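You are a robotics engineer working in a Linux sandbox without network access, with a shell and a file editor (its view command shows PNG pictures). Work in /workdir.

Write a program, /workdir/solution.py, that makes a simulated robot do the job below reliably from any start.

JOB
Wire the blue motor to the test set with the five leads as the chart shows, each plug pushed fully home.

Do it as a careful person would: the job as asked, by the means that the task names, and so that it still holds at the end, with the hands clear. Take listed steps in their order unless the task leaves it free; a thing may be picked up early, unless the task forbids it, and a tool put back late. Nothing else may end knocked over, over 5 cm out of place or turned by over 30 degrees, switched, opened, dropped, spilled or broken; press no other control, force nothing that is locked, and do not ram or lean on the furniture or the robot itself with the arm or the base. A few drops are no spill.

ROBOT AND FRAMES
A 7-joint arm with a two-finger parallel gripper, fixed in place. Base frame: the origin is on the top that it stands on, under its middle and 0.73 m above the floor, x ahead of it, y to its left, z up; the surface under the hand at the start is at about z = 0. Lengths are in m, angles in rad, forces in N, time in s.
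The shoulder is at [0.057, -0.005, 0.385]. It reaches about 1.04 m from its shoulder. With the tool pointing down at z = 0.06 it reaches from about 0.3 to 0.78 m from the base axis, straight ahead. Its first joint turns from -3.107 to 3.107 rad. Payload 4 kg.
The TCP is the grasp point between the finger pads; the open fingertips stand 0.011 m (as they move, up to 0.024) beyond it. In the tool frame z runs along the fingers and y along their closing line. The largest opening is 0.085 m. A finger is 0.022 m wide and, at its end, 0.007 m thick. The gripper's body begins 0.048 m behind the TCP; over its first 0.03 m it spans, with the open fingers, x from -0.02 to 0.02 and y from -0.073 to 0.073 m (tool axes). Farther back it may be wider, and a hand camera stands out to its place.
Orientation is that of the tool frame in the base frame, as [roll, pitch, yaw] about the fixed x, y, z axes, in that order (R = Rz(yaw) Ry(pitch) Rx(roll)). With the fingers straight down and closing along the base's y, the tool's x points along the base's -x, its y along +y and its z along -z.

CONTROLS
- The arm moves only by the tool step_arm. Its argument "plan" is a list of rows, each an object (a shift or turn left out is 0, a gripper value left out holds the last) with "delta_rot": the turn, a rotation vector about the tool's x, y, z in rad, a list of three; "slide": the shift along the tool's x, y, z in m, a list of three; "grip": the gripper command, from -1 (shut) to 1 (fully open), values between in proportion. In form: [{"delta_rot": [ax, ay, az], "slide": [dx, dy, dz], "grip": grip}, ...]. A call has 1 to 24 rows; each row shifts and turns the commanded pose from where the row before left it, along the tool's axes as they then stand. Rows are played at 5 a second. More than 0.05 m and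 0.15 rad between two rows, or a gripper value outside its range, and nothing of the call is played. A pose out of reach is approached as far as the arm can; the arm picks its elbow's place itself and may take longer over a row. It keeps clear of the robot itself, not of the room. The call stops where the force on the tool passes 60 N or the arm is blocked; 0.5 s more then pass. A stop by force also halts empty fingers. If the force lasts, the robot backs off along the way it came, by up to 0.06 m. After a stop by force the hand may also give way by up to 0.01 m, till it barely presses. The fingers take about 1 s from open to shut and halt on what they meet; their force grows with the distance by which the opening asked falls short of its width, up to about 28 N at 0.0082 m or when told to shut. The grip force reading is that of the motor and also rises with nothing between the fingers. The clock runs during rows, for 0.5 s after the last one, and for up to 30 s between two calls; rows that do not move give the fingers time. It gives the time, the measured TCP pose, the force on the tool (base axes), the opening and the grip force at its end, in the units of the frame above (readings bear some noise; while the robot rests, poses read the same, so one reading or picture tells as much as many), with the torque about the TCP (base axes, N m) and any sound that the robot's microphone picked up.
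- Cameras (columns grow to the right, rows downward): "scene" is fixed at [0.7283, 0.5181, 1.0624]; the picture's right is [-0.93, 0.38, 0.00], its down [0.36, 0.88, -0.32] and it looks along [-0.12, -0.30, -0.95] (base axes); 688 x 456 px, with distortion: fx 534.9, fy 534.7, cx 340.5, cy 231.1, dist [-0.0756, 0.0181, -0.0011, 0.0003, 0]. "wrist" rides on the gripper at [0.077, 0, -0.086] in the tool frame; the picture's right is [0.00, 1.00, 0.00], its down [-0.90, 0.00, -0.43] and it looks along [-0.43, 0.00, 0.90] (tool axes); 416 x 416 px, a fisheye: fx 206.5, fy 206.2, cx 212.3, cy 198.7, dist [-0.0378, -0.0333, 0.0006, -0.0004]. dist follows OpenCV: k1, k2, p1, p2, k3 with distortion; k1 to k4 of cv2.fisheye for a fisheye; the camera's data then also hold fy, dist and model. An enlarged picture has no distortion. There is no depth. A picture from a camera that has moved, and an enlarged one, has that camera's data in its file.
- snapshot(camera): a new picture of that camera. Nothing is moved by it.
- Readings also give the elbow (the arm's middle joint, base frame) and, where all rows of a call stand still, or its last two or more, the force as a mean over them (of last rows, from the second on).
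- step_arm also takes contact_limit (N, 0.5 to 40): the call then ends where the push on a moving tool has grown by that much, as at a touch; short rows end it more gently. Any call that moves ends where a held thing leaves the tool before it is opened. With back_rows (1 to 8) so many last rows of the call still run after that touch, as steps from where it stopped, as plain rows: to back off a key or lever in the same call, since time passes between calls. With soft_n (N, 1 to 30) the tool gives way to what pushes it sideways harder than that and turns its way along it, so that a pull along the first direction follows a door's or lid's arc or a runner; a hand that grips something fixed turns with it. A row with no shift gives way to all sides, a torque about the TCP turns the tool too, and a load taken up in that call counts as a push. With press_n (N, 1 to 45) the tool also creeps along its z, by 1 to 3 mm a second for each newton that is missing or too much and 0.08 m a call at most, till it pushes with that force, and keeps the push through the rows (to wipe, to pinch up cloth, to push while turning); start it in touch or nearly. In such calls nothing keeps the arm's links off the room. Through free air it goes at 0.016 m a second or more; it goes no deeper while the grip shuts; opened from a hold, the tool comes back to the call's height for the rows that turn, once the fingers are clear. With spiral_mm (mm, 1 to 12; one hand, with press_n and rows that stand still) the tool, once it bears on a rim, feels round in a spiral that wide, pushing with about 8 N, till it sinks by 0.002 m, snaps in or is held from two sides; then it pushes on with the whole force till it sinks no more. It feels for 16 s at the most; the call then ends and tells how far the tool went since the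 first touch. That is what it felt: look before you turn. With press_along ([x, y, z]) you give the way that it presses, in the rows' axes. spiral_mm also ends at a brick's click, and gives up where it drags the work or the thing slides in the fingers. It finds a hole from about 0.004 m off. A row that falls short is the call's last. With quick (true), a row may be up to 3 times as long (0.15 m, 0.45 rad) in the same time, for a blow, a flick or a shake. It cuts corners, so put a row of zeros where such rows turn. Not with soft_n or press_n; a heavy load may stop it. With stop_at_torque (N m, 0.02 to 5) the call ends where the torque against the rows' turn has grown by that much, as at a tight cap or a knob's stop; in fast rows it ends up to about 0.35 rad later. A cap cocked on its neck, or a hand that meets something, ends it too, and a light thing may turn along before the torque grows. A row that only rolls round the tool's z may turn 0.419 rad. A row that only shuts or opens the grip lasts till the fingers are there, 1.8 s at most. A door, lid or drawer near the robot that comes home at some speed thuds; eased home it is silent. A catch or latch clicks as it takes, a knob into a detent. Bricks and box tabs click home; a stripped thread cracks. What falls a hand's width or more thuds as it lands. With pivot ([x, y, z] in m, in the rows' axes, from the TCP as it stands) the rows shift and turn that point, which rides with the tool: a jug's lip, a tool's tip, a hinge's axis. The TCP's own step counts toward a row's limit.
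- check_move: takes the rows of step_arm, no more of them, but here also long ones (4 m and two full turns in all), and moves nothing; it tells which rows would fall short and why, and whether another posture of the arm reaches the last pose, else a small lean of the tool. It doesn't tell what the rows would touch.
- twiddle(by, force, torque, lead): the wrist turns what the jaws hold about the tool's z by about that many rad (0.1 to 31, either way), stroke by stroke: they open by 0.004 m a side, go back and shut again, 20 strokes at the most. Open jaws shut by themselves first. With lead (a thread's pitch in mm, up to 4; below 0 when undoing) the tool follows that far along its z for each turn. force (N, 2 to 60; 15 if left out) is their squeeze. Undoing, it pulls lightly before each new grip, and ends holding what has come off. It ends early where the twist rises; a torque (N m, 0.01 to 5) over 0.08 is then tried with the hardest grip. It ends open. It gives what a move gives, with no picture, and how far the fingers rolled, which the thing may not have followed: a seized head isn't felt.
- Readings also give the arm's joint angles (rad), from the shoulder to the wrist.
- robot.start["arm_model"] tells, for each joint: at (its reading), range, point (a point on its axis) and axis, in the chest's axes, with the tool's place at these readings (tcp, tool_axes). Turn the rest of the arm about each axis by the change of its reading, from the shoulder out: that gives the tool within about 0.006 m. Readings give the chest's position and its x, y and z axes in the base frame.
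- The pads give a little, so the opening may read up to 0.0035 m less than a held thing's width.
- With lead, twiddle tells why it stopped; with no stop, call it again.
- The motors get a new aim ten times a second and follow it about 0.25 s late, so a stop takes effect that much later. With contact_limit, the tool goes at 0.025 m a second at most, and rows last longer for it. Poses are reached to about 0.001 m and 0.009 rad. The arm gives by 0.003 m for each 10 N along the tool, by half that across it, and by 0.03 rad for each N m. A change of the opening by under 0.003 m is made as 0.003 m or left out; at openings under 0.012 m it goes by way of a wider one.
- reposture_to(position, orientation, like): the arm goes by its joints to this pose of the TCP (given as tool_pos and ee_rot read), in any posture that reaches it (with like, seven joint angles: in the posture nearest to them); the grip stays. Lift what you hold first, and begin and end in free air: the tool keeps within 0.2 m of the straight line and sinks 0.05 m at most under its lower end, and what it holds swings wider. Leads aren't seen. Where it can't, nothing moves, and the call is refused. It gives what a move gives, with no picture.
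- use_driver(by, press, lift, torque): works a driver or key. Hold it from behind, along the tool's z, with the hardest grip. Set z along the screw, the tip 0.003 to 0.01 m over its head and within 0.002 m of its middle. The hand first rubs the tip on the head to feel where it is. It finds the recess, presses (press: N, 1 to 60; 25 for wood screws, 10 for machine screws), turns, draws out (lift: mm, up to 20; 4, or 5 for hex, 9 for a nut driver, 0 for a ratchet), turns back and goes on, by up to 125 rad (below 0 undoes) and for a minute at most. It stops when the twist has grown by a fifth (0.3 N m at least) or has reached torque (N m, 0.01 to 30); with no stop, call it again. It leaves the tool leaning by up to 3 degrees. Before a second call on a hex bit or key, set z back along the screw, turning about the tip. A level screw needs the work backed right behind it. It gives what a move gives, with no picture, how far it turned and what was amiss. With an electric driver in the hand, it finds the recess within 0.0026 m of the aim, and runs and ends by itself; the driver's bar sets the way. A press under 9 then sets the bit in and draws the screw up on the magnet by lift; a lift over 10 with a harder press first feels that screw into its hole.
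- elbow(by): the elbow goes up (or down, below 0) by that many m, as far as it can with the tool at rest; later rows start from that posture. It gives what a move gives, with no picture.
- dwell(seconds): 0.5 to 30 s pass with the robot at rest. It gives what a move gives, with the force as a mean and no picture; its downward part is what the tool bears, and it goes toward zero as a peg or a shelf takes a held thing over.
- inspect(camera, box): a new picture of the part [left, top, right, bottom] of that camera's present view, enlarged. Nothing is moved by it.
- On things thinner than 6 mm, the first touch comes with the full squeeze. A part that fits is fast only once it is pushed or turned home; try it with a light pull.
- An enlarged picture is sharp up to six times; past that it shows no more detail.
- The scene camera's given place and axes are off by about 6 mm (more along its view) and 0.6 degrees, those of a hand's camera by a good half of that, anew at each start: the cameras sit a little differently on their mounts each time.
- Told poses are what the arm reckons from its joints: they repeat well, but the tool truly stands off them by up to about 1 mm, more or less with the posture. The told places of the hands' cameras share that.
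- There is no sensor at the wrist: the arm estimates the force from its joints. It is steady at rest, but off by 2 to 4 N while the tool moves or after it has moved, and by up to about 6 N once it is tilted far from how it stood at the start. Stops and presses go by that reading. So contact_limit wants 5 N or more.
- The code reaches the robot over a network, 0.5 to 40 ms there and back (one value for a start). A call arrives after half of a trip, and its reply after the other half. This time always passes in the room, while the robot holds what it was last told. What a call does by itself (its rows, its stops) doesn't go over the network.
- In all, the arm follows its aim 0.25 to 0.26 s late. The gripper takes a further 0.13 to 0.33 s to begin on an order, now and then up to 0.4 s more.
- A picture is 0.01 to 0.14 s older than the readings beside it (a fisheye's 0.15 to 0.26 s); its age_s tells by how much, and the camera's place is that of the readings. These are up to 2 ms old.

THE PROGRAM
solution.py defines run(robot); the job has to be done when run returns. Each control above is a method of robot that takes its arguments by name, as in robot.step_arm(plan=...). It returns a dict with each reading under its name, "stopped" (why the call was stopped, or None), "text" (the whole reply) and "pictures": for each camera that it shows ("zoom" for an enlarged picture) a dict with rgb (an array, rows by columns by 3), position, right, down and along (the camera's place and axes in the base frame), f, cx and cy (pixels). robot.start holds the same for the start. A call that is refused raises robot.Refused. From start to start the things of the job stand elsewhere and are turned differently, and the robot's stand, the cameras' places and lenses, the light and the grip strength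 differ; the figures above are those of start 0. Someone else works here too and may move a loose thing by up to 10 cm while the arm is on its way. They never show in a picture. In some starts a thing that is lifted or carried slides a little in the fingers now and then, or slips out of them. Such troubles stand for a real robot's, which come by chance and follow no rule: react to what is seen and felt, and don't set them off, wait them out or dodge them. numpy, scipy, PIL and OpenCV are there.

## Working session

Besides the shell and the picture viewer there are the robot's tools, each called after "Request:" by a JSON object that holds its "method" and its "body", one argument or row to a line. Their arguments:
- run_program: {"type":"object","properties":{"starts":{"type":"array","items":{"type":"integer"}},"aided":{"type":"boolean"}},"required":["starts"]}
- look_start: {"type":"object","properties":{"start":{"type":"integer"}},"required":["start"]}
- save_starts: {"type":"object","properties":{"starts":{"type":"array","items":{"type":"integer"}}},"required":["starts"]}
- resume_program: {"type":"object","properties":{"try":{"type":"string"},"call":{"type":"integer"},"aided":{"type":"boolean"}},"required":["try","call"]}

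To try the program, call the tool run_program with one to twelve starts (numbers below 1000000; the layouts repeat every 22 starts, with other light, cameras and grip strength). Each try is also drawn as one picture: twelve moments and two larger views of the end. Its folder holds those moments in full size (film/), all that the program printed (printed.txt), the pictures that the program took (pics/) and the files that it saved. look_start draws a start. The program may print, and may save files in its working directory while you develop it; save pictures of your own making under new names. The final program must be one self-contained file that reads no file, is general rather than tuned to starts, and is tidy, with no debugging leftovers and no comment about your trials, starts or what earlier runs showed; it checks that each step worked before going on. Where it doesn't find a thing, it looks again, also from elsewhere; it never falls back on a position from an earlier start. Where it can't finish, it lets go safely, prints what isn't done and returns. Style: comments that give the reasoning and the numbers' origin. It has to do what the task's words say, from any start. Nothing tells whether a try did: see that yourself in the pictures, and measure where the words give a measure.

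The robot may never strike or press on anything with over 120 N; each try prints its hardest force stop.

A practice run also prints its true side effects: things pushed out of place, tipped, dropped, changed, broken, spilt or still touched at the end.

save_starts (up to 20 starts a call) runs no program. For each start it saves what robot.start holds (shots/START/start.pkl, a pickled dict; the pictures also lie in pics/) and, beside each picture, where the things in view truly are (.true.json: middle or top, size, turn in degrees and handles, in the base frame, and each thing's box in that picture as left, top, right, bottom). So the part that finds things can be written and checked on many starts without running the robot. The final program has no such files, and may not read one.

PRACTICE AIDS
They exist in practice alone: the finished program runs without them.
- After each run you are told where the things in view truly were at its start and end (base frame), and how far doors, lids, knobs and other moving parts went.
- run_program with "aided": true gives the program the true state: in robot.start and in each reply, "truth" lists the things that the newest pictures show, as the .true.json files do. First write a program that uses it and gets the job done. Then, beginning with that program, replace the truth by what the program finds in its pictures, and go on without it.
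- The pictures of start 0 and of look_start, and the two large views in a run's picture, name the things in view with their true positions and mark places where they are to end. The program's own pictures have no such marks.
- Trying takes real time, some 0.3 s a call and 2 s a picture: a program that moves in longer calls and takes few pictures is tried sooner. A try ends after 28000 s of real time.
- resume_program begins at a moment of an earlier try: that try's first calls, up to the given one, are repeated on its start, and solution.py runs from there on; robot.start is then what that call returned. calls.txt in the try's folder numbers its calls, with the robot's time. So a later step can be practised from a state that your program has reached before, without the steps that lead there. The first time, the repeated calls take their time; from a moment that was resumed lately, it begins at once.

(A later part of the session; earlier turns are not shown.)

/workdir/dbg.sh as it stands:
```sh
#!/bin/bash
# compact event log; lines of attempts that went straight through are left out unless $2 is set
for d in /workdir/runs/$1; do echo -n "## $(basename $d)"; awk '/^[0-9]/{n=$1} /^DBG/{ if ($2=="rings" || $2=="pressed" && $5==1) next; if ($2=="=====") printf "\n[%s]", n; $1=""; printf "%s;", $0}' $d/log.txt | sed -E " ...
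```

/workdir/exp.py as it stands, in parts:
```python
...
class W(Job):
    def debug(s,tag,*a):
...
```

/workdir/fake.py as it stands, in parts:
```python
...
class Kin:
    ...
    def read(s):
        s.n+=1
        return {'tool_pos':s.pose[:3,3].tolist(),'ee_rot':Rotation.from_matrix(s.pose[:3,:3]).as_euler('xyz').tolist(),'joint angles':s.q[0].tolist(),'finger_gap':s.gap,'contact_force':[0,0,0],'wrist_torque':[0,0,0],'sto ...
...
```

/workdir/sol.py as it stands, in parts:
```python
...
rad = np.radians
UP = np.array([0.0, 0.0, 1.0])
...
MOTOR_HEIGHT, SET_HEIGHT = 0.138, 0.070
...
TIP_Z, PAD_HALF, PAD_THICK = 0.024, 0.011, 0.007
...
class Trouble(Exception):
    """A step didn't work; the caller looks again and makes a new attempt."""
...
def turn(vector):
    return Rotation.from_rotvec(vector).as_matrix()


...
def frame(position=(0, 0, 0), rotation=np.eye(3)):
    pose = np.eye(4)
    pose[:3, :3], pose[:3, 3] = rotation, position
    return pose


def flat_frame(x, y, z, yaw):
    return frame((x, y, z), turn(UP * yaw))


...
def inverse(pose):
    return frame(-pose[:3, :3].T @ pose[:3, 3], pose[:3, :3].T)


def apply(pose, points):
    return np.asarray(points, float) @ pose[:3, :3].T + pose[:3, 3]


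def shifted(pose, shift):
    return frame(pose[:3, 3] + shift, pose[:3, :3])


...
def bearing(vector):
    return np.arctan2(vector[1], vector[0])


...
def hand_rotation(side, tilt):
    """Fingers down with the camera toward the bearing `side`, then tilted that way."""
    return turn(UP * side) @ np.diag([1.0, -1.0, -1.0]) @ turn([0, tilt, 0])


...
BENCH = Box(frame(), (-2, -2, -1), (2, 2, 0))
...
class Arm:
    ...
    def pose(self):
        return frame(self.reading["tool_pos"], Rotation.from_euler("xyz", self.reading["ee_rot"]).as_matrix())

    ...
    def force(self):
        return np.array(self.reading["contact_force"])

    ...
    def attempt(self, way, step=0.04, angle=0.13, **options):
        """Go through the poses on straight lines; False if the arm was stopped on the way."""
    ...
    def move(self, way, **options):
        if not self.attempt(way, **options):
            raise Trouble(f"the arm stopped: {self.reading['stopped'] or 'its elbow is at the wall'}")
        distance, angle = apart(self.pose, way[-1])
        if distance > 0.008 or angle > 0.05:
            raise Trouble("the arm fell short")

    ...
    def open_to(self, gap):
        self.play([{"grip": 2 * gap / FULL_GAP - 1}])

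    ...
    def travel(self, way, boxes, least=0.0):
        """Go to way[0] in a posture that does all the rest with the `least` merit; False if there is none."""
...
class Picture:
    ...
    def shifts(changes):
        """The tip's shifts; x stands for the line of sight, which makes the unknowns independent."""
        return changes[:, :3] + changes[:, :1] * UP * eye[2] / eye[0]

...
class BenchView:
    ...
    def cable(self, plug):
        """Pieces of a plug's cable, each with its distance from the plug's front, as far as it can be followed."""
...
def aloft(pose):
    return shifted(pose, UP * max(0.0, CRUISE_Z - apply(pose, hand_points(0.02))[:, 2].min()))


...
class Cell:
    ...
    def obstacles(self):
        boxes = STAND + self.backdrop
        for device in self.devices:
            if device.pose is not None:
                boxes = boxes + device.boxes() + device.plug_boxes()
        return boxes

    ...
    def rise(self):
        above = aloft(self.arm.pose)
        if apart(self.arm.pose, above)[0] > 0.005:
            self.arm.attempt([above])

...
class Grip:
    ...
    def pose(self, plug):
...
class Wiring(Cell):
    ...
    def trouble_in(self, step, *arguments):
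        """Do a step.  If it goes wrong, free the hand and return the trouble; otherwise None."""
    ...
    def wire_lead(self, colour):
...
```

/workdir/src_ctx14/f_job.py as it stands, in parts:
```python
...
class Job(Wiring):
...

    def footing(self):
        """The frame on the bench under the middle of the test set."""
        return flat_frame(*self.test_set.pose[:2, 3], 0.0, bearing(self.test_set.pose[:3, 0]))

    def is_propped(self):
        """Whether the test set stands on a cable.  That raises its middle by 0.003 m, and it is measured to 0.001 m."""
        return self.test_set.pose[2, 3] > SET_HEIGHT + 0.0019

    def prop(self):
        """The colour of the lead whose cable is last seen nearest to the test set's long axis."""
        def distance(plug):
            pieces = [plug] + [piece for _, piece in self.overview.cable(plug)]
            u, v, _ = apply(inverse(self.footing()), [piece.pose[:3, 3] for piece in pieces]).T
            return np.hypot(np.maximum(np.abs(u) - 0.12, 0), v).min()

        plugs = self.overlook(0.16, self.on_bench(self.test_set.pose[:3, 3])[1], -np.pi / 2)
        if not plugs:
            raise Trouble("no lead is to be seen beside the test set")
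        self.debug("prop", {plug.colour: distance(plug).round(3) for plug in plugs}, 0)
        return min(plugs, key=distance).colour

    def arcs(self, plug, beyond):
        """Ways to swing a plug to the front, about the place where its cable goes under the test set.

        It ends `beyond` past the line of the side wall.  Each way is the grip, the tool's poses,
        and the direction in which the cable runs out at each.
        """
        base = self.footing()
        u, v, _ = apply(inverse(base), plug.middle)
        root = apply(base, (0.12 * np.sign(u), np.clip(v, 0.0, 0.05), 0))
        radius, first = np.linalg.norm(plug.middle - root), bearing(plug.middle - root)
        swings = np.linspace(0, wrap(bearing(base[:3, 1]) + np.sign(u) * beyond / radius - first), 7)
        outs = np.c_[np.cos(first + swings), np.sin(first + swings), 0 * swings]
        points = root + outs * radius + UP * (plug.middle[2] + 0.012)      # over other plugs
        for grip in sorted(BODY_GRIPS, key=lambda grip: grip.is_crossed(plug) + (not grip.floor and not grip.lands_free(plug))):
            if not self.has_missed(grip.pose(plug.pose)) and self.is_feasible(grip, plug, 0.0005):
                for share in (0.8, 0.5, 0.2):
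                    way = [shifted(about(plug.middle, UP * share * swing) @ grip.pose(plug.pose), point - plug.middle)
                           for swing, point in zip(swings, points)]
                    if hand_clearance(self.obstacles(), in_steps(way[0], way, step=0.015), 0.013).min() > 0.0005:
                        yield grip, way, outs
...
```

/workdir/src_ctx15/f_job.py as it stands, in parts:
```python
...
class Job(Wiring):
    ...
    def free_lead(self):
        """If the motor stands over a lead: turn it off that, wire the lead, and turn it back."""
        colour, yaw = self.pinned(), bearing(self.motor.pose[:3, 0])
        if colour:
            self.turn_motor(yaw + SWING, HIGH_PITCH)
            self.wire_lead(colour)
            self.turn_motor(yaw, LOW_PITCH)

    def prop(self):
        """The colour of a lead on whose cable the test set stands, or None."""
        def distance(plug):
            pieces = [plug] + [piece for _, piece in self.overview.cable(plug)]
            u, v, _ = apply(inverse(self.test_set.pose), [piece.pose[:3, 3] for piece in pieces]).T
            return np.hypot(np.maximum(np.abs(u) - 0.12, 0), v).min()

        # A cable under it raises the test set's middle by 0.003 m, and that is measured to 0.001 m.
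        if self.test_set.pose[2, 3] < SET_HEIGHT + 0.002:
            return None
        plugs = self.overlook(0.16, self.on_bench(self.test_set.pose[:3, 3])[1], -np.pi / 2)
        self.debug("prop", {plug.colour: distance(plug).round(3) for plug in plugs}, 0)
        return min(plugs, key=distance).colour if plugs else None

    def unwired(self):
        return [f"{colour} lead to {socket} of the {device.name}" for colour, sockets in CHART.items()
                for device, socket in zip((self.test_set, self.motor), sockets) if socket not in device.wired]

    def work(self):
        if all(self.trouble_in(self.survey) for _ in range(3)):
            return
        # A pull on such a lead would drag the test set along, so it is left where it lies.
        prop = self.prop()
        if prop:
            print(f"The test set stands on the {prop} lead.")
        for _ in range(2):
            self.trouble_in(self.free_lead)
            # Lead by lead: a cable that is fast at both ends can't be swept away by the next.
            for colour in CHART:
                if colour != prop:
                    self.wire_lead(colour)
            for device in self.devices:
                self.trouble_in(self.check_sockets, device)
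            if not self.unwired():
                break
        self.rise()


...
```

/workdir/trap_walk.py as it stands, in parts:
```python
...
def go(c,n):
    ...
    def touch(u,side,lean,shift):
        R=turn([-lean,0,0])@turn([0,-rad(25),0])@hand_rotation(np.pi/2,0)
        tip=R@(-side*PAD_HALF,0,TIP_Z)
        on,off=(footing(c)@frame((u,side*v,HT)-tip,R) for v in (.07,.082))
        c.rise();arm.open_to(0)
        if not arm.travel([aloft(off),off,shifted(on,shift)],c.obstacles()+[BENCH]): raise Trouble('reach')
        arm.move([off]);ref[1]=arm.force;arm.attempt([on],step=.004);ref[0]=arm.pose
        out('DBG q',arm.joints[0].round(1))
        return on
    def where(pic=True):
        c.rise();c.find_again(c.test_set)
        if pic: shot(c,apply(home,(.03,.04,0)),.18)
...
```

```bash
cd /workdir && python - <<'E'
s=open('src/f_job.py').read()
a=s.index("    def prop(self):");b=s.index("    def unwired(self):")
s=s[:a]+'''    def footing(self):
        return flat_frame(*self.test_set.pose[:2, 3], 0.0, bearing(self.test_set.pose[:3, 0]))

    def shove(self, *shifts):
        """Move the arm's aim through the shifts.  Against a load the tool lags it by 0.001 m for each N."""
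        self.arm.attempt([shifted(self.arm.pose, shift) for shift in shifts], step=0.004)
        self.debug("shove", (self.arm.pose[:3, 3] * 1000).round().astype(int), self.arm.force.round().astype(int), (self.arm.reading["stopped"] or "")[:30])

    @contextlib.contextmanager
    def at_wall(self, u, side, lean):
        """Have the shut fingertips high on the test set's front (side 1) or rear (-1) wall."""
        arm, footing = self.arm, self.footing()
        # Tilted into line with the forearm, the hand spares the weak joints of the wrist.
        rotation = turn([-lean, 0, 0]) @ turn([0, -rad(25), 0]) @ hand_rotation(np.pi / 2, 0)
        tip = rotation @ (-side * PAD_HALF, 0, TIP_Z)
        off, on, beyond = (footing @ frame((u, side * v, 0.053) - tip, rotation) for v in (0.082, 0.07, 0.02))
        self.rise()
        arm.open_to(0)
        if not arm.travel([aloft(off), off, beyond], self.obstacles() + [BENCH]):
            raise Trouble("the test set's wall is out of reach")
        arm.move([off])
        yield on[:3, 3], arm.force
        # The lag has to be taken back before the fingers come off the wall.
        outward, end = side * footing[:3, 1], arm.pose[:3, 3]
        for _ in range(6):
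            if (arm.pose[:3, 3] - end) @ outward < 0.006:
                self.shove(0.012 * outward - 0.002 * UP)

    def heave_set(self):
        """Slide the test set 0.04 m back with its front raised, so that a cable under it stays behind.

        It is too large to grip and weighs 60 N.  But a finger that rises as it pushes takes 18 N of
        that by friction, which tips it onto its rear edge.  The chart stands 0.07 m behind it.
        """
        along, front = self.footing()[:3, :2].T
        # The leaning hand gives toward the motor, so it aims a little the other way.
        with self.at_wall(0.02, 1, rad(15)) as (wall, unloaded):
            # The finger holds only under nearly the 29 N that slide the tipped set.
            for _ in range(4):
                lack = 28 - (self.arm.force - unloaded) @ front
                if lack > 2 and (wall - self.arm.pose[:3, 3]) @ front < 0.008:
                    self.shove(-front * 0.0007 * lack + (wall - self.arm.pose[:3, 3]) * (lack > 22))
            self.shove(*(back * (0.2 * along - front) + up * UP for back, up in ((0.003, 0.007), (0.015, 0.019), (0.038, 0.021))))
            self.debug("shot")

    def return_set(self, home):
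        """Push the test set forward from behind; a cable under it goes along."""
        offset = inverse(home) @ self.footing()
        # A push at u turns it by about u / 0.008 rad for each metre.
        u = np.clip(0.008 * bearing(offset[:3, 0]) / min(offset[1, 3], -0.005), -0.09, 0.09)
        # It may leap by 0.01 m as it breaks free, so the aim is short.
        shift = apply(home, (u, -0.075, 0)) - apply(self.footing(), (u, -0.07, 0))
        way = shift / np.linalg.norm(shift)
        with self.at_wall(u, -1, 0.0) as (wall, _):
            for _ in range(10):
                left = (wall + shift - self.arm.pose[:3, 3]) @ way
                if left > 0.003:
                    self.shove(min(left, 0.014) * way + 0.001 * UP)

    def walk_set(self):
        """If the test set stands on a lead: walk it off that, to and fro, and leave it where it stood."""
        home, height = self.footing(), self.test_set.pose[2, 3]
        # A cable under it raises its middle by 0.003 m, and that is measured to 0.001 m.
        if height < SET_HEIGHT + 0.0018:
            return
        heaves = 6
        for _ in range(20):
            ends = apply(inverse(home) @ self.footing(), [(-0.12, 0, 0), (0.12, 0, 0)])
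            self.debug("=====", "set", (ends[:, :2] * 1000).round().astype(int).tolist(), (self.test_set.pose[2, 3] * 1000).round(1))
            if ends[:, 1].min() < -0.018:
                self.trouble_in(self.return_set, home)
            elif heaves:
                # Once it has sunk by half of that, no more than a corner is left on the cable.
                heaves = 0 if self.test_set.pose[2, 3] < height - 0.0016 else heaves - 1
                self.trouble_in(self.heave_set)
            else:
                return
            self.trouble_in(self.find_again, self.test_set)

'''+s[b:]
s=s.replace('''        # A pull on such a lead would drag the test set along, so it is left where it lies.
        prop = self.prop()
        if prop:
            print(f"The test set stands on the {prop} lead.")
''','''        self.walk_set()
''').replace('''                if colour != prop:
                    self.wire_lead(colour)''','''                self.wire_lead(colour)''')
# simpler approach to the wall
s=s.replace('''        arm.move([off])
        yield on[:3, 3], arm.force
''','''        arm.move([off])
        unloaded = arm.force
        arm.attempt([on], step=0.004)
        yield unloaded
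''').replace("as (wall, unloaded):\n","as unloaded:\n            wall = self.arm.pose[:3, 3]\n").replace(" + (wall - self.arm.pose[:3, 3]) * (lack > 22))",")")
s=s.replace('''as (wall, _):
            for _ in range(10):
                left = (wall + shift - self.arm.pose[:3, 3]) @ way''',''':
            goal = self.arm.pose[:3, 3] + shift
            for _ in range(10):
                left = (goal - self.arm.pose[:3, 3]) @ way''').replace("0.0) :","0.0):")
open('src/f_job.py','w').write(s)
E
cp exp_main.py exp.py; ./stub.sh; sed -n '/def footing/,/def walk_set/p' src/f_job.py | tail -42; grep -n "exp_main\|shot" exp.py
```

```text
        arm.attempt([on], step=0.004)
        yield unloaded
        # The lag has to be taken back before the fingers come off the wall.
        outward, end = side * footing[:3, 1], arm.pose[:3, 3]
        for _ in range(6):
            if (arm.pose[:3, 3] - end) @ outward < 0.006:
                self.shove(0.012 * outward - 0.002 * UP)

    def heave_set(self):
        """Slide the test set 0.04 m back with its front raised, so that a cable under it stays behind.

        It is too large to grip and weighs 60 N.  But a finger that rises as it pushes takes 18 N of
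        that by friction, which tips it onto its rear edge.  The chart stands 0.07 m behind it.
        """
        along, front = self.footing()[:3, :2].T
        # The leaning hand gives toward the motor, so it aims a little the other way.
        with self.at_wall(0.02, 1, rad(15)) as unloaded:
            wall = self.arm.pose[:3, 3]
            # The finger holds only under nearly the 29 N that slide the tipped set.
            for _ in range(4):
                lack = 28 - (self.arm.force - unloaded) @ front
                if lack > 2 and (wall - self.arm.pose[:3, 3]) @ front < 0.008:
                    self.shove(-front * 0.0007 * lack)
            self.shove(*(back * (0.2 * along - front) + up * UP for back, up in ((0.003, 0.007), (0.015, 0.019), (0.038, 0.021))))
            self.debug("shot")

    def return_set(self, home):
        """Push the test set forward from behind; a cable under it goes along."""
        offset = inverse(home) @ self.footing()
        # A push at u turns it by about u / 0.008 rad for each metre.
        u = np.clip(0.008 * bearing(offset[:3, 0]) / min(offset[1, 3], -0.005), -0.09, 0.09)
        # It may leap by 0.01 m as it breaks free, so the aim is short.
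        shift = apply(home, (u, -0.075, 0)) - apply(self.footing(), (u, -0.07, 0))
        way = shift / np.linalg.norm(shift)
        with self.at_wall(u, -1, 0.0):
            goal = self.arm.pose[:3, 3] + shift
            for _ in range(10):
                left = (goal - self.arm.pose[:3, 3]) @ way
                if left > 0.003:
                    self.shove(min(left, 0.014) * way + 0.001 * UP)

    def walk_set(self):
5:def shot(c,centre,half=.25):
13:        if tag=='shot': return shot(s,s.test_set.pose[:3,3]*(1,1,0)+s.bench[:3,1]*.07)
```

Request:
{"method": "run_program", "body": {
  "starts": [13,35,57,79,101,145],
  "aided": true
}}

```text
start 13: the program ran to its end; ended at 1685 s after 1106 calls; force stops 0; side effects: none; picture: runs/061_start13/film.png
truly, at the start (base frame, m): red test lead middle [0.47, 0.303, 0.003]; red plug middle [0.779, 0.307, 0.006], turned -80.0 degrees; red plug middle [0.16, 0.306, 0.006], turned 84.0 degrees; black test lead middle [0.55, 0.184, 0.002]; black plug middle [0.852, 0.115, 0.006], turned -104.0 degrees; black plug middle [0.248, 0.25, 0.011], turned -62.0 degrees; yellow test lead middle [0.593, 0.362, 0.002]; yellow plug middle [0.902, 0.351, 0.006], turned 61.0 degrees; yellow plug middle [0.283, 0.372, 0.006], turned 49.0 degrees; blue test lead middle [0.428, 0.27, 0.003]; blue plug middle [0.733, 0.26, 0.006], turned 102.0 degrees; blue plug middle [0.127, 0.27, 0.006], turned 94.0 degrees; green test lead middle [0.435, 0.295, 0.002]; green plug middle [0.738, 0.341, 0.006], turned 64.0 degrees; green plug middle [0.137, 0.221, 0.006], turned 69.0 degrees; blue motor middle [0.326, 0.154, 0.069], turned -179.0 degrees
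truly, at the end (base frame, m): red test lead middle [0.471, 0.293, 0.002]; red plug middle [0.779, 0.307, 0.006], turned -13.0 degrees; red plug middle [0.164, 0.303, 0.006], turned -42.0 degrees; black test lead middle [0.47, 0.242, 0.117]; black plug middle [0.662, 0.174, 0.081], turned 91.0 degrees; black plug middle [0.306, 0.172, 0.149], turned -73.0 degrees; yellow test lead middle [0.487, 0.258, 0.111]; yellow plug middle [0.622, 0.173, 0.081], turned 90.0 degrees; yellow plug middle [0.344, 0.173, 0.149], turned -119.0 degrees; blue test lead middle [0.427, 0.277, 0.002]; blue plug middle [0.734, 0.261, 0.006], turned 76.0 degrees; blue plug middle [0.12, 0.272, 0.006], turned 96.0 degrees; green test lead middle [0.387, 0.394, 0.002]; green plug middle [0.676, 0.368, 0.01], turned -164.0 degrees; green plug middle [0.14, 0.34, 0.007], turned 58.0 degrees; blue motor middle [0.326, 0.154, 0.069], turned -179.0 degrees

start 35: the program ran to its end; ended at 1700 s after 1133 calls; force stops 0; side effects: none; picture: runs/061_start35/film.png
truly, at the start (base frame, m): red test lead middle [0.47, 0.303, 0.003]; red plug middle [0.779, 0.307, 0.006], turned -80.0 degrees; red plug middle [0.16, 0.306, 0.006], turned 84.0 degrees; black test lead middle [0.55, 0.184, 0.002]; black plug middle [0.852, 0.115, 0.006], turned -104.0 degrees; black plug middle [0.248, 0.25, 0.011], turned -62.0 degrees; yellow test lead middle [0.593, 0.362, 0.002]; yellow plug middle [0.902, 0.351, 0.006], turned 61.0 degrees; yellow plug middle [0.283, 0.372, 0.006], turned 49.0 degrees; blue test lead middle [0.428, 0.27, 0.003]; blue plug middle [0.733, 0.26, 0.006], turned 102.0 degrees; blue plug middle [0.127, 0.27, 0.006], turned 94.0 degrees; green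 test lead middle [0.435, 0.295, 0.002]; green plug middle [0.738, 0.341, 0.006], turned 64.0 degrees; green plug middle [0.137, 0.221, 0.006], turned 69.0 degrees; wiring chart middle [0.686, -0.104, 0.133], turned -175.0 degrees
truly, at the end (base frame, m): red test lead middle [0.465, 0.228, 0.073]; red plug middle [0.74, 0.292, 0.006], turned 102.0 degrees; red plug middle [0.271, 0.236, 0.024], turned -107.0 degrees; black test lead middle [0.453, 0.221, 0.108]; black plug middle [0.662, 0.175, 0.081], turned -133.0 degrees; black plug middle [0.306, 0.172, 0.149], turned -75.0 degrees; yellow test lead middle [0.476, 0.261, 0.117]; yellow plug middle [0.622, 0.175, 0.081], turned 90.0 degrees; yellow plug middle [0.344, 0.173, 0.149], turned -75.0 degrees; blue test lead middle [0.427, 0.271, 0.003]; blue plug middle [0.734, 0.26, 0.006], turned 39.0 degrees; blue plug middle [0.123, 0.27, 0.006], turned 93.0 degrees; green test lead middle [0.399, 0.267, 0.049]; green plug middle [0.542, 0.175, 0.081], turned 90.0 degrees; green plug middle [0.134, 0.219, 0.006], turned 99.0 degrees; motor test set middle [0.622, 0.137, 0.035], turned -180.0 degrees

start 57: the program ran to its end; ended at 1710 s after 1142 calls; force stops 0; side effects: none; picture: runs/061_start57/film.png
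truly, at the start (base frame, m): red test lead middle [0.47, 0.303, 0.003]; red plug middle [0.779, 0.307, 0.006], turned -80.0 degrees; red plug middle [0.16, 0.306, 0.006], turned 84.0 degrees; black test lead middle [0.55, 0.184, 0.002]; black plug middle [0.248, 0.25, 0.011], turned -62.0 degrees; yellow test lead middle [0.593, 0.362, 0.002]; yellow plug middle [0.902, 0.351, 0.006], turned 61.0 degrees; yellow plug middle [0.283, 0.372, 0.006], turned 49.0 degrees; blue test lead middle [0.428, 0.27, 0.003]; blue plug middle [0.733, 0.26, 0.006], turned 102.0 degrees; blue plug middle [0.127, 0.27, 0.006], turned 94.0 degrees; green test lead middle [0.435, 0.295, 0.002]; green plug middle [0.738, 0.341, 0.006], turned 64.0 degrees; green plug middle [0.137, 0.221, 0.006], turned 69.0 degrees; blue motor middle [0.326, 0.154, 0.069], turned -179.0 degrees; motor test set middle [0.613, 0.139, 0.038], turned 179.0 degrees
truly, at the end (base frame, m): red test lead middle [0.471, 0.296, 0.002]; red plug middle [0.779, 0.307, 0.006], turned -18.0 degrees; red plug middle [0.164, 0.316, 0.006], turned -89.0 degrees; black test lead middle [0.471, 0.241, 0.119]; black plug middle [0.666, 0.171, 0.081], turned 86.0 degrees; black plug middle [0.306, 0.172, 0.149], turned -58.0 degrees; yellow test lead middle [0.489, 0.255, 0.108]; yellow plug middle [0.626, 0.175, 0.081], turned 87.0 degrees; yellow plug middle [0.344, 0.173, 0.149], turned -119.0 degrees; blue test lead middle [0.427, 0.274, 0.002]; blue plug middle [0.733, 0.26, 0.006], turned 64.0 degrees; blue plug middle [0.123, 0.271, 0.006], turned 99.0 degrees; green test lead middle [0.38, 0.237, 0.117]; green plug middle [0.288, 0.136, 0.149], turned 107.0 degrees; green plug middle [0.546, 0.181, 0.081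], turned -139.0 degrees; blue motor middle [0.326, 0.154, 0.069], turned -179.0 degrees

start 79: the program ran to its end; ended at 1682 s after 1148 calls; force stops 0; side effects: none; picture: runs/061_start79/film.png
truly, at the start (base frame, m): red test lead middle [0.47, 0.303, 0.003]; red plug middle [0.779, 0.307, 0.006], turned -80.0 degrees; red plug middle [0.16, 0.306, 0.006], turned 84.0 degrees; black test lead middle [0.55, 0.184, 0.002]; black plug middle [0.852, 0.115, 0.006], turned -104.0 degrees; black plug middle [0.248, 0.25, 0.011], turned -62.0 degrees; yellow test lead middle [0.593, 0.362, 0.002]; yellow plug middle [0.902, 0.351, 0.006], turned 61.0 degrees; yellow plug middle [0.283, 0.372, 0.006], turned 49.0 degrees; blue test lead middle [0.428, 0.27, 0.003]; blue plug middle [0.733, 0.26, 0.006], turned 102.0 degrees; blue plug middle [0.127, 0.27, 0.006], turned 94.0 degrees; green test lead middle [0.435, 0.295, 0.002]; green plug middle [0.738, 0.341, 0.006], turned 64.0 degrees; green plug middle [0.137, 0.221, 0.006], turned 69.0 degrees; blue motor middle [0.326, 0.154, 0.069], turned -179.0 degrees
truly, at the end (base frame, m): red test lead middle [0.471, 0.296, 0.002]; red plug middle [0.779, 0.307, 0.006], turned 19.0 degrees; red plug middle [0.163, 0.31, 0.006], turned -89.0 degrees; black test lead middle [0.468, 0.239, 0.114]; black plug middle [0.659, 0.174, 0.081], turned 91.0 degrees; black plug middle [0.306, 0.172, 0.149], turned -73.0 degrees; yellow test lead middle [0.483, 0.249, 0.101]; yellow plug middle [0.619, 0.173, 0.081], turned 91.0 degrees; yellow plug middle [0.344, 0.173, 0.149], turned -119.0 degrees; blue test lead middle [0.412, 0.276, 0.048]; blue plug middle [0.579, 0.173, 0.081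], turned 91.0 degrees; blue plug middle [0.133, 0.275, 0.006], turned -83.0 degrees; green test lead middle [0.37, 0.227, 0.112]; green plug middle [0.288, 0.136, 0.149], turned 151.0 degrees; green plug middle [0.539, 0.172, 0.081], turned -134.0 degrees; motor test set middle [0.619, 0.135, 0.035], turned -179.0 degrees

start 101: the program ran to its end; ended at 1645 s after 1133 calls; force stops 0; side effects: none; picture: runs/061_start101/film.png
truly, at the start (base frame, m): red test lead middle [0.47, 0.303, 0.003]; red plug middle [0.779, 0.307, 0.006], turned -80.0 degrees; red plug middle [0.16, 0.306, 0.006], turned 84.0 degrees; black test lead middle [0.55, 0.184, 0.002]; black plug middle [0.852, 0.115, 0.006], turned -104.0 degrees; black plug middle [0.248, 0.25, 0.011], turned -62.0 degrees; yellow test lead middle [0.593, 0.362, 0.002]; yellow plug middle [0.902, 0.351, 0.006], turned 61.0 degrees; yellow plug middle [0.283, 0.372, 0.006], turned 49.0 degrees; blue test lead middle [0.428, 0.27, 0.003]; blue plug middle [0.733, 0.26, 0.006], turned 102.0 degrees; blue plug middle [0.127, 0.27, 0.006], turned 94.0 degrees; green test lead middle [0.435, 0.295, 0.002]; green plug middle [0.738, 0.341, 0.006], turned 64.0 degrees; green plug middle [0.137, 0.221, 0.006], turned 69.0 degrees; blue motor middle [0.326, 0.154, 0.069], turned -179.0 degrees
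truly, at the end (base frame, m): red test lead middle [0.47, 0.295, 0.002]; red plug middle [0.779, 0.307, 0.006], turned -26.0 degrees; red plug middle [0.163, 0.306, 0.006], turned 64.0 degrees; black test lead middle [0.473, 0.244, 0.116]; black plug middle [0.661, 0.173, 0.081], turned 88.0 degrees; black plug middle [0.306, 0.172, 0.149], turned -73.0 degrees; yellow test lead middle [0.486, 0.252, 0.105]; yellow plug middle [0.621, 0.175, 0.081], turned 89.0 degrees; yellow plug middle [0.344, 0.173, 0.149], turned -119.0 degrees; blue test lead middle [0.423, 0.245, 0.125]; blue plug middle [0.581, 0.177, 0.081], turned 87.0 degrees; blue plug middle [0.326, 0.137, 0.149], turned -73.0 degrees; green test lead middle [0.363, 0.227, 0.114]; green plug middle [0.288, 0.136, 0.149], turned 152.0 degrees; green plug middle [0.541, 0.179, 0.081], turned -91.0 degrees; blue motor middle [0.326, 0.154, 0.069], turned -179.0 degrees

start 145: the program ran to its end; ended at 1717 s after 1125 calls; force stops 0; side effects: none; picture: runs/061_start145/film.png
truly, at the start (base frame, m): red test lead middle [0.47, 0.303, 0.003]; red plug middle [0.779, 0.307, 0.006], turned -80.0 degrees; red plug middle [0.16, 0.306, 0.006], turned 84.0 degrees; black test lead middle [0.55, 0.184, 0.002]; black plug middle [0.852, 0.115, 0.006], turned -104.0 degrees; black plug middle [0.248, 0.25, 0.011], turned -62.0 degrees; yellow test lead middle [0.593, 0.362, 0.002]; yellow plug middle [0.902, 0.351, 0.006], turned 61.0 degrees; yellow plug middle [0.283, 0.372, 0.006], turned 49.0 degrees; blue test lead middle [0.428, 0.27, 0.003]; blue plug middle [0.733, 0.26, 0.006], turned 102.0 degrees; blue plug middle [0.127, 0.27, 0.006], turned 94.0 degrees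; green test lead middle [0.435, 0.295, 0.002]; green plug middle [0.738, 0.341, 0.006], turned 64.0 degrees; green plug middle [0.137, 0.221, 0.006], turned 69.0 degrees; blue motor middle [0.326, 0.154, 0.069], turned -179.0 degrees
truly, at the end (base frame, m): red test lead middle [0.518, 0.277, 0.045]; red plug middle [0.701, 0.171, 0.081], turned 87.0 degrees; red plug middle [0.234, 0.311, 0.006], turned -88.0 degrees; black test lead middle [0.472, 0.241, 0.112]; black plug middle [0.661, 0.174, 0.081], turned 86.0 degrees; black plug middle [0.306, 0.172, 0.149], turned -73.0 degrees; yellow test lead middle [0.485, 0.252, 0.102]; yellow plug middle [0.621, 0.177, 0.081], turned 87.0 degrees; yellow plug middle [0.344, 0.173, 0.149], turned -120.0 degrees; blue test lead middle [0.431, 0.248, 0.123]; blue plug middle [0.581, 0.179, 0.081], turned 86.0 degrees; blue plug middle [0.326, 0.137, 0.149], turned -89.0 degrees; green test lead middle [0.362, 0.225, 0.112]; green plug middle [0.288, 0.136, 0.149], turned 145.0 degrees; green plug middle [0.541, 0.182, 0.081], turned -95.0 degrees; motor test set middle [0.618, 0.139, 0.035], turned 176.0 degrees
```

```bash
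cd /workdir && for n in 13 35 57 79 101 145; do ./dbg.sh "061_start$n" | grep -E "^\[[0-9]+\] set" | sed -E 's/ shove [^;]*;//g' | tr '\n' ' '; echo; done; ./dbg.sh 061_start13 | grep -E "^\[[0-9]+\] set" | head -4;  for n in 13 35; do ./dbg.sh "061_start$n" | grep -vE "^\[[0-9]+\] set" | cut -c1-330; done
```

```text
[80] set [[-120,0],[120,0]] 73.0; [110] set [[-117,-22],[121,-50]] 72.4; [143] set [[-116,-5],[124,-5]] 72.5; [176] set [[-113,-21],[125,-50]] 72.0; [214] set [[-117,11],[123,22]] 71.8; [247] set [[-113,-18],[126,-38]] 69.9; [282] set [[-115,10],[124,-10]] 69.8; [315] set [[-115,-10],[120,-57]] 70.0; [350] set [[-110,-6],[130,1]] 69.7; 
[79] set [[-120,0],[120,0]] 73.1; [110] set [[-118,-20],[120,-46]] 72.3; [143] set [[-117,-5],[123,-3]] 72.5; [176] set [[-115,-29],[123,-60]] 70.4; [212] set [[-114,8],[125,-8]] 70.5; [245] set [[-113,-10],[123,-54]] 70.4; [280] set [[-110,-2],[130,2]] 70.5; 
[80] set [[-120,0],[120,0]] 73.2; [111] set [[-118,-18],[121,-45]] 72.9; [145] set [[-118,7],[122,25]] 72.7; [178] set [[-114,-21],[126,-32]] 72.3; [211] set [[-119,17],[120,4]] 72.3; [245] set [[-118,-5],[120,-42]] 70.4; [279] set [[-111,-8],[129,-4]] 70.4; [312] set [[-109,-32],[130,-54]] 70.4; [347] set [[-112,12],[125,-25]] 70.6; [379] set [[-109,8],[130,-8]] 70.6; 
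[79] set [[-120,0],[120,0]] 72.9; [108] set [[-120,0],[120,0]] 72.6; [141] set [[-118,-22],[121,-50]] 72.1; [174] set [[-117,-6],[123,-5]] 71.8; [207] set [[-114,-29],[124,-58]] 70.9; [245] set [[-115,-28],[124,-57]] 70.5; [279] set [[-118,19],[122,23]] 70.6; [312] set [[-116,-10],[122,-38]] 69.6; [346] set [[-113,-5],[127,0]] 69.5; 
[79] set [[-120,0],[120,0]] 72.7; [109] set [[-119,0],[121,-5]] 72.5; [142] set [[-117,-25],[120,-62]] 72.2; [176] set [[-116,-4],[124,-4]] 72.0; [209] set [[-115,-30],[123,-63]] 71.0; [246] set [[-116,0],[124,-14]] 70.6; [279] set [[-116,-29],[120,-71]] 69.5; [315] set [[-114,4],[126,-5]] 69.3; 
[80] set [[-120,0],[120,0]] 73.1; [108] set [[-114,-9],[124,-38]] 72.5; [140] set [[-115,-1],[125,-4]] 72.6; [173] set [[-113,-23],[125,-50]] 72.1; [205] set [[-117,9],[123,3]] 72.0; [238] set [[-116,-22],[121,-57]] 70.3; [274] set [[-115,2],[125,0]] 70.0; [307] set [[-114,-27],[124,-59]] 70.0; [343] set [[-114,8],[126,-6]] 70.2; 
[80] set [[-120,0],[120,0]] 73.0; shove [622 224 71] [0 18 -4]; shove [622 224 71] [2 26 -5]; shove [622 224 72] [1 28 -5]; shove [628 185 87] [7 29 -20]; shove [629 186 86] [4 18 -12]; shove [629 186 88] [1 5 -3]; shove [629 195 87] [1 1 0];
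[110] set [[-117,-22],[121,-50]] 72.4; shove [619 20 76] [-4 -18 1]; shove [619 21 76] [-6 -32 2]; shove [626 40 76] [2 -26 -4]; shove [630 52 76] [3 -25 -4]; shove [630 52 76] [4 -13 -4]; shove [626 51 76] [1 1 -1]; shove [625 39 73] [-1 2 -1];
[143] set [[-116,-5],[124,-5]] 72.5; shove [626 218 72] [0 19 -4]; shove [626 218 72] [2 25 -6]; shove [626 218 72] [2 27 -7]; shove [633 183 90] [6 30 -17]; shove [633 185 86] [6 22 -16]; shove [634 186 87] [1 9 -7]; shove [634 190 88] [1 1 0];
[176] set [[-113,-21],[125,-50]] 72.0; shove [624 20 75] [-2 -15 0]; shove [623 21 76] [-3 -30 2]; shove [628 39 77] [4 -23 -3]; shove [628 44 77] [5 -37 -4]; shove [628 44 77] [1 -1 0] stopped in row 3: the arm was; shove [628 44 77] [1 -11 0]; shove [628 44 77] [1 -21 -1]; shove [628 44 77] [2 -31 -2]; shove [628 44 77] [0 -40 -2]; shove [633 74 77] [7 -15 -10]; shove [631 74 80] [3 -2 -2]; shove [628 65 78] [0 1 -1];
## 061_start13
[427] black motor; rough[-.41,-.16];
[459] black motor; rear 25.0; over -.2 6.0; hop 5.6; push T -11.8;
[503] yellow set; over 1.4 6.2; hop 1.1; hop -.3; hop 5.6; push T -11.6;
[664] green motor; rough[-.49,-.2]; !! the green plug is not where it was;
[685] green motor; rough[-.49,-.2]; !! the green plug is not where it was;
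[701] green motor; rough[-.49,-.2]; !! the green plug is not where it was;
[717] green motor; rough[-.49,-.2]; !! the green plug is not where it was;
[733] green motor; rough[-.49,-.2]; !! the green plug is not where it was;
[749] green motor; rough[-.49,-.2]; !! the green plug is not where it was;
[765] green motor; rough[-.49,-.2]; !! the green plug is not where it was; afresh; drawn T [.9,3.1,-2.3] .0128;
[849] green motor; rough[-.45,-.04];
[884] green motor; rough[-.51,-.06];
[915] green motor; rough[-.56,-.08];
[949] green motor; rough[-.57,-.08];
[982] green motor; rough[-.56,-.07];
[1014] green motor; rough[-.56,-.07];
[1047] green motor; rough[-.56,-.07]; afresh; drawn T [1.6,3.4,-1.3] .0128;
[1106] green set;
[1106] END 4 t 1685.2 real 1747;
## 061_start35
[340] black motor; !! there is no way to get at the black plug; afresh; drawn T [-.9,-.5,-1.6] .0127;
[390] black set; rough[.08,-.06]; !! the fingers landed on something;
[497] black motor; noroute [(1,0,0,22)]; rough[-.35,-.02];
[529] black motor; noroute [(1,0,14,6)]; rough[-.4,-.02];
[557] black motor; rough[-.43,-.05];
[584] black motor; noroute [(1,0,10,7)]; rough[-.45,-.05];
[611] black motor; noroute [(1,0,10,7)]; rough[-.45,-.05];
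[637] black motor; noroute [(1,0,10,9)]; rough[-.45,-.05];
[664] black motor; noroute [(1,0,10,15)]; rough[-.45,-.06]; afresh; drawn T [-1.3,.0,-3.4] .0127;
[774] black motor; noroute [(1,0,8,11)]; rough[-.35,-.04];
[809] black motor; rough[-.43,-.06];
[835] black motor; noroute [(1,0,10,7)]; rough[-.45,-.06];
[863] black motor; noroute [(1,0,5,5)]; rough[-.45,-.06];
[891] black motor; noroute [(1,0,7,11)]; rough[-.46,-.06];
[917] black motor; rear 25.0; over -.1 5.9; hop 6.1; push T -11.4;
[962] yellow set; over 3.3 5.8; hop 1.1; hop -.3; hop 5.6; push T -11.3;
[1133] green motor;
[1133] END 5 t 1700.0 real 1796;
```

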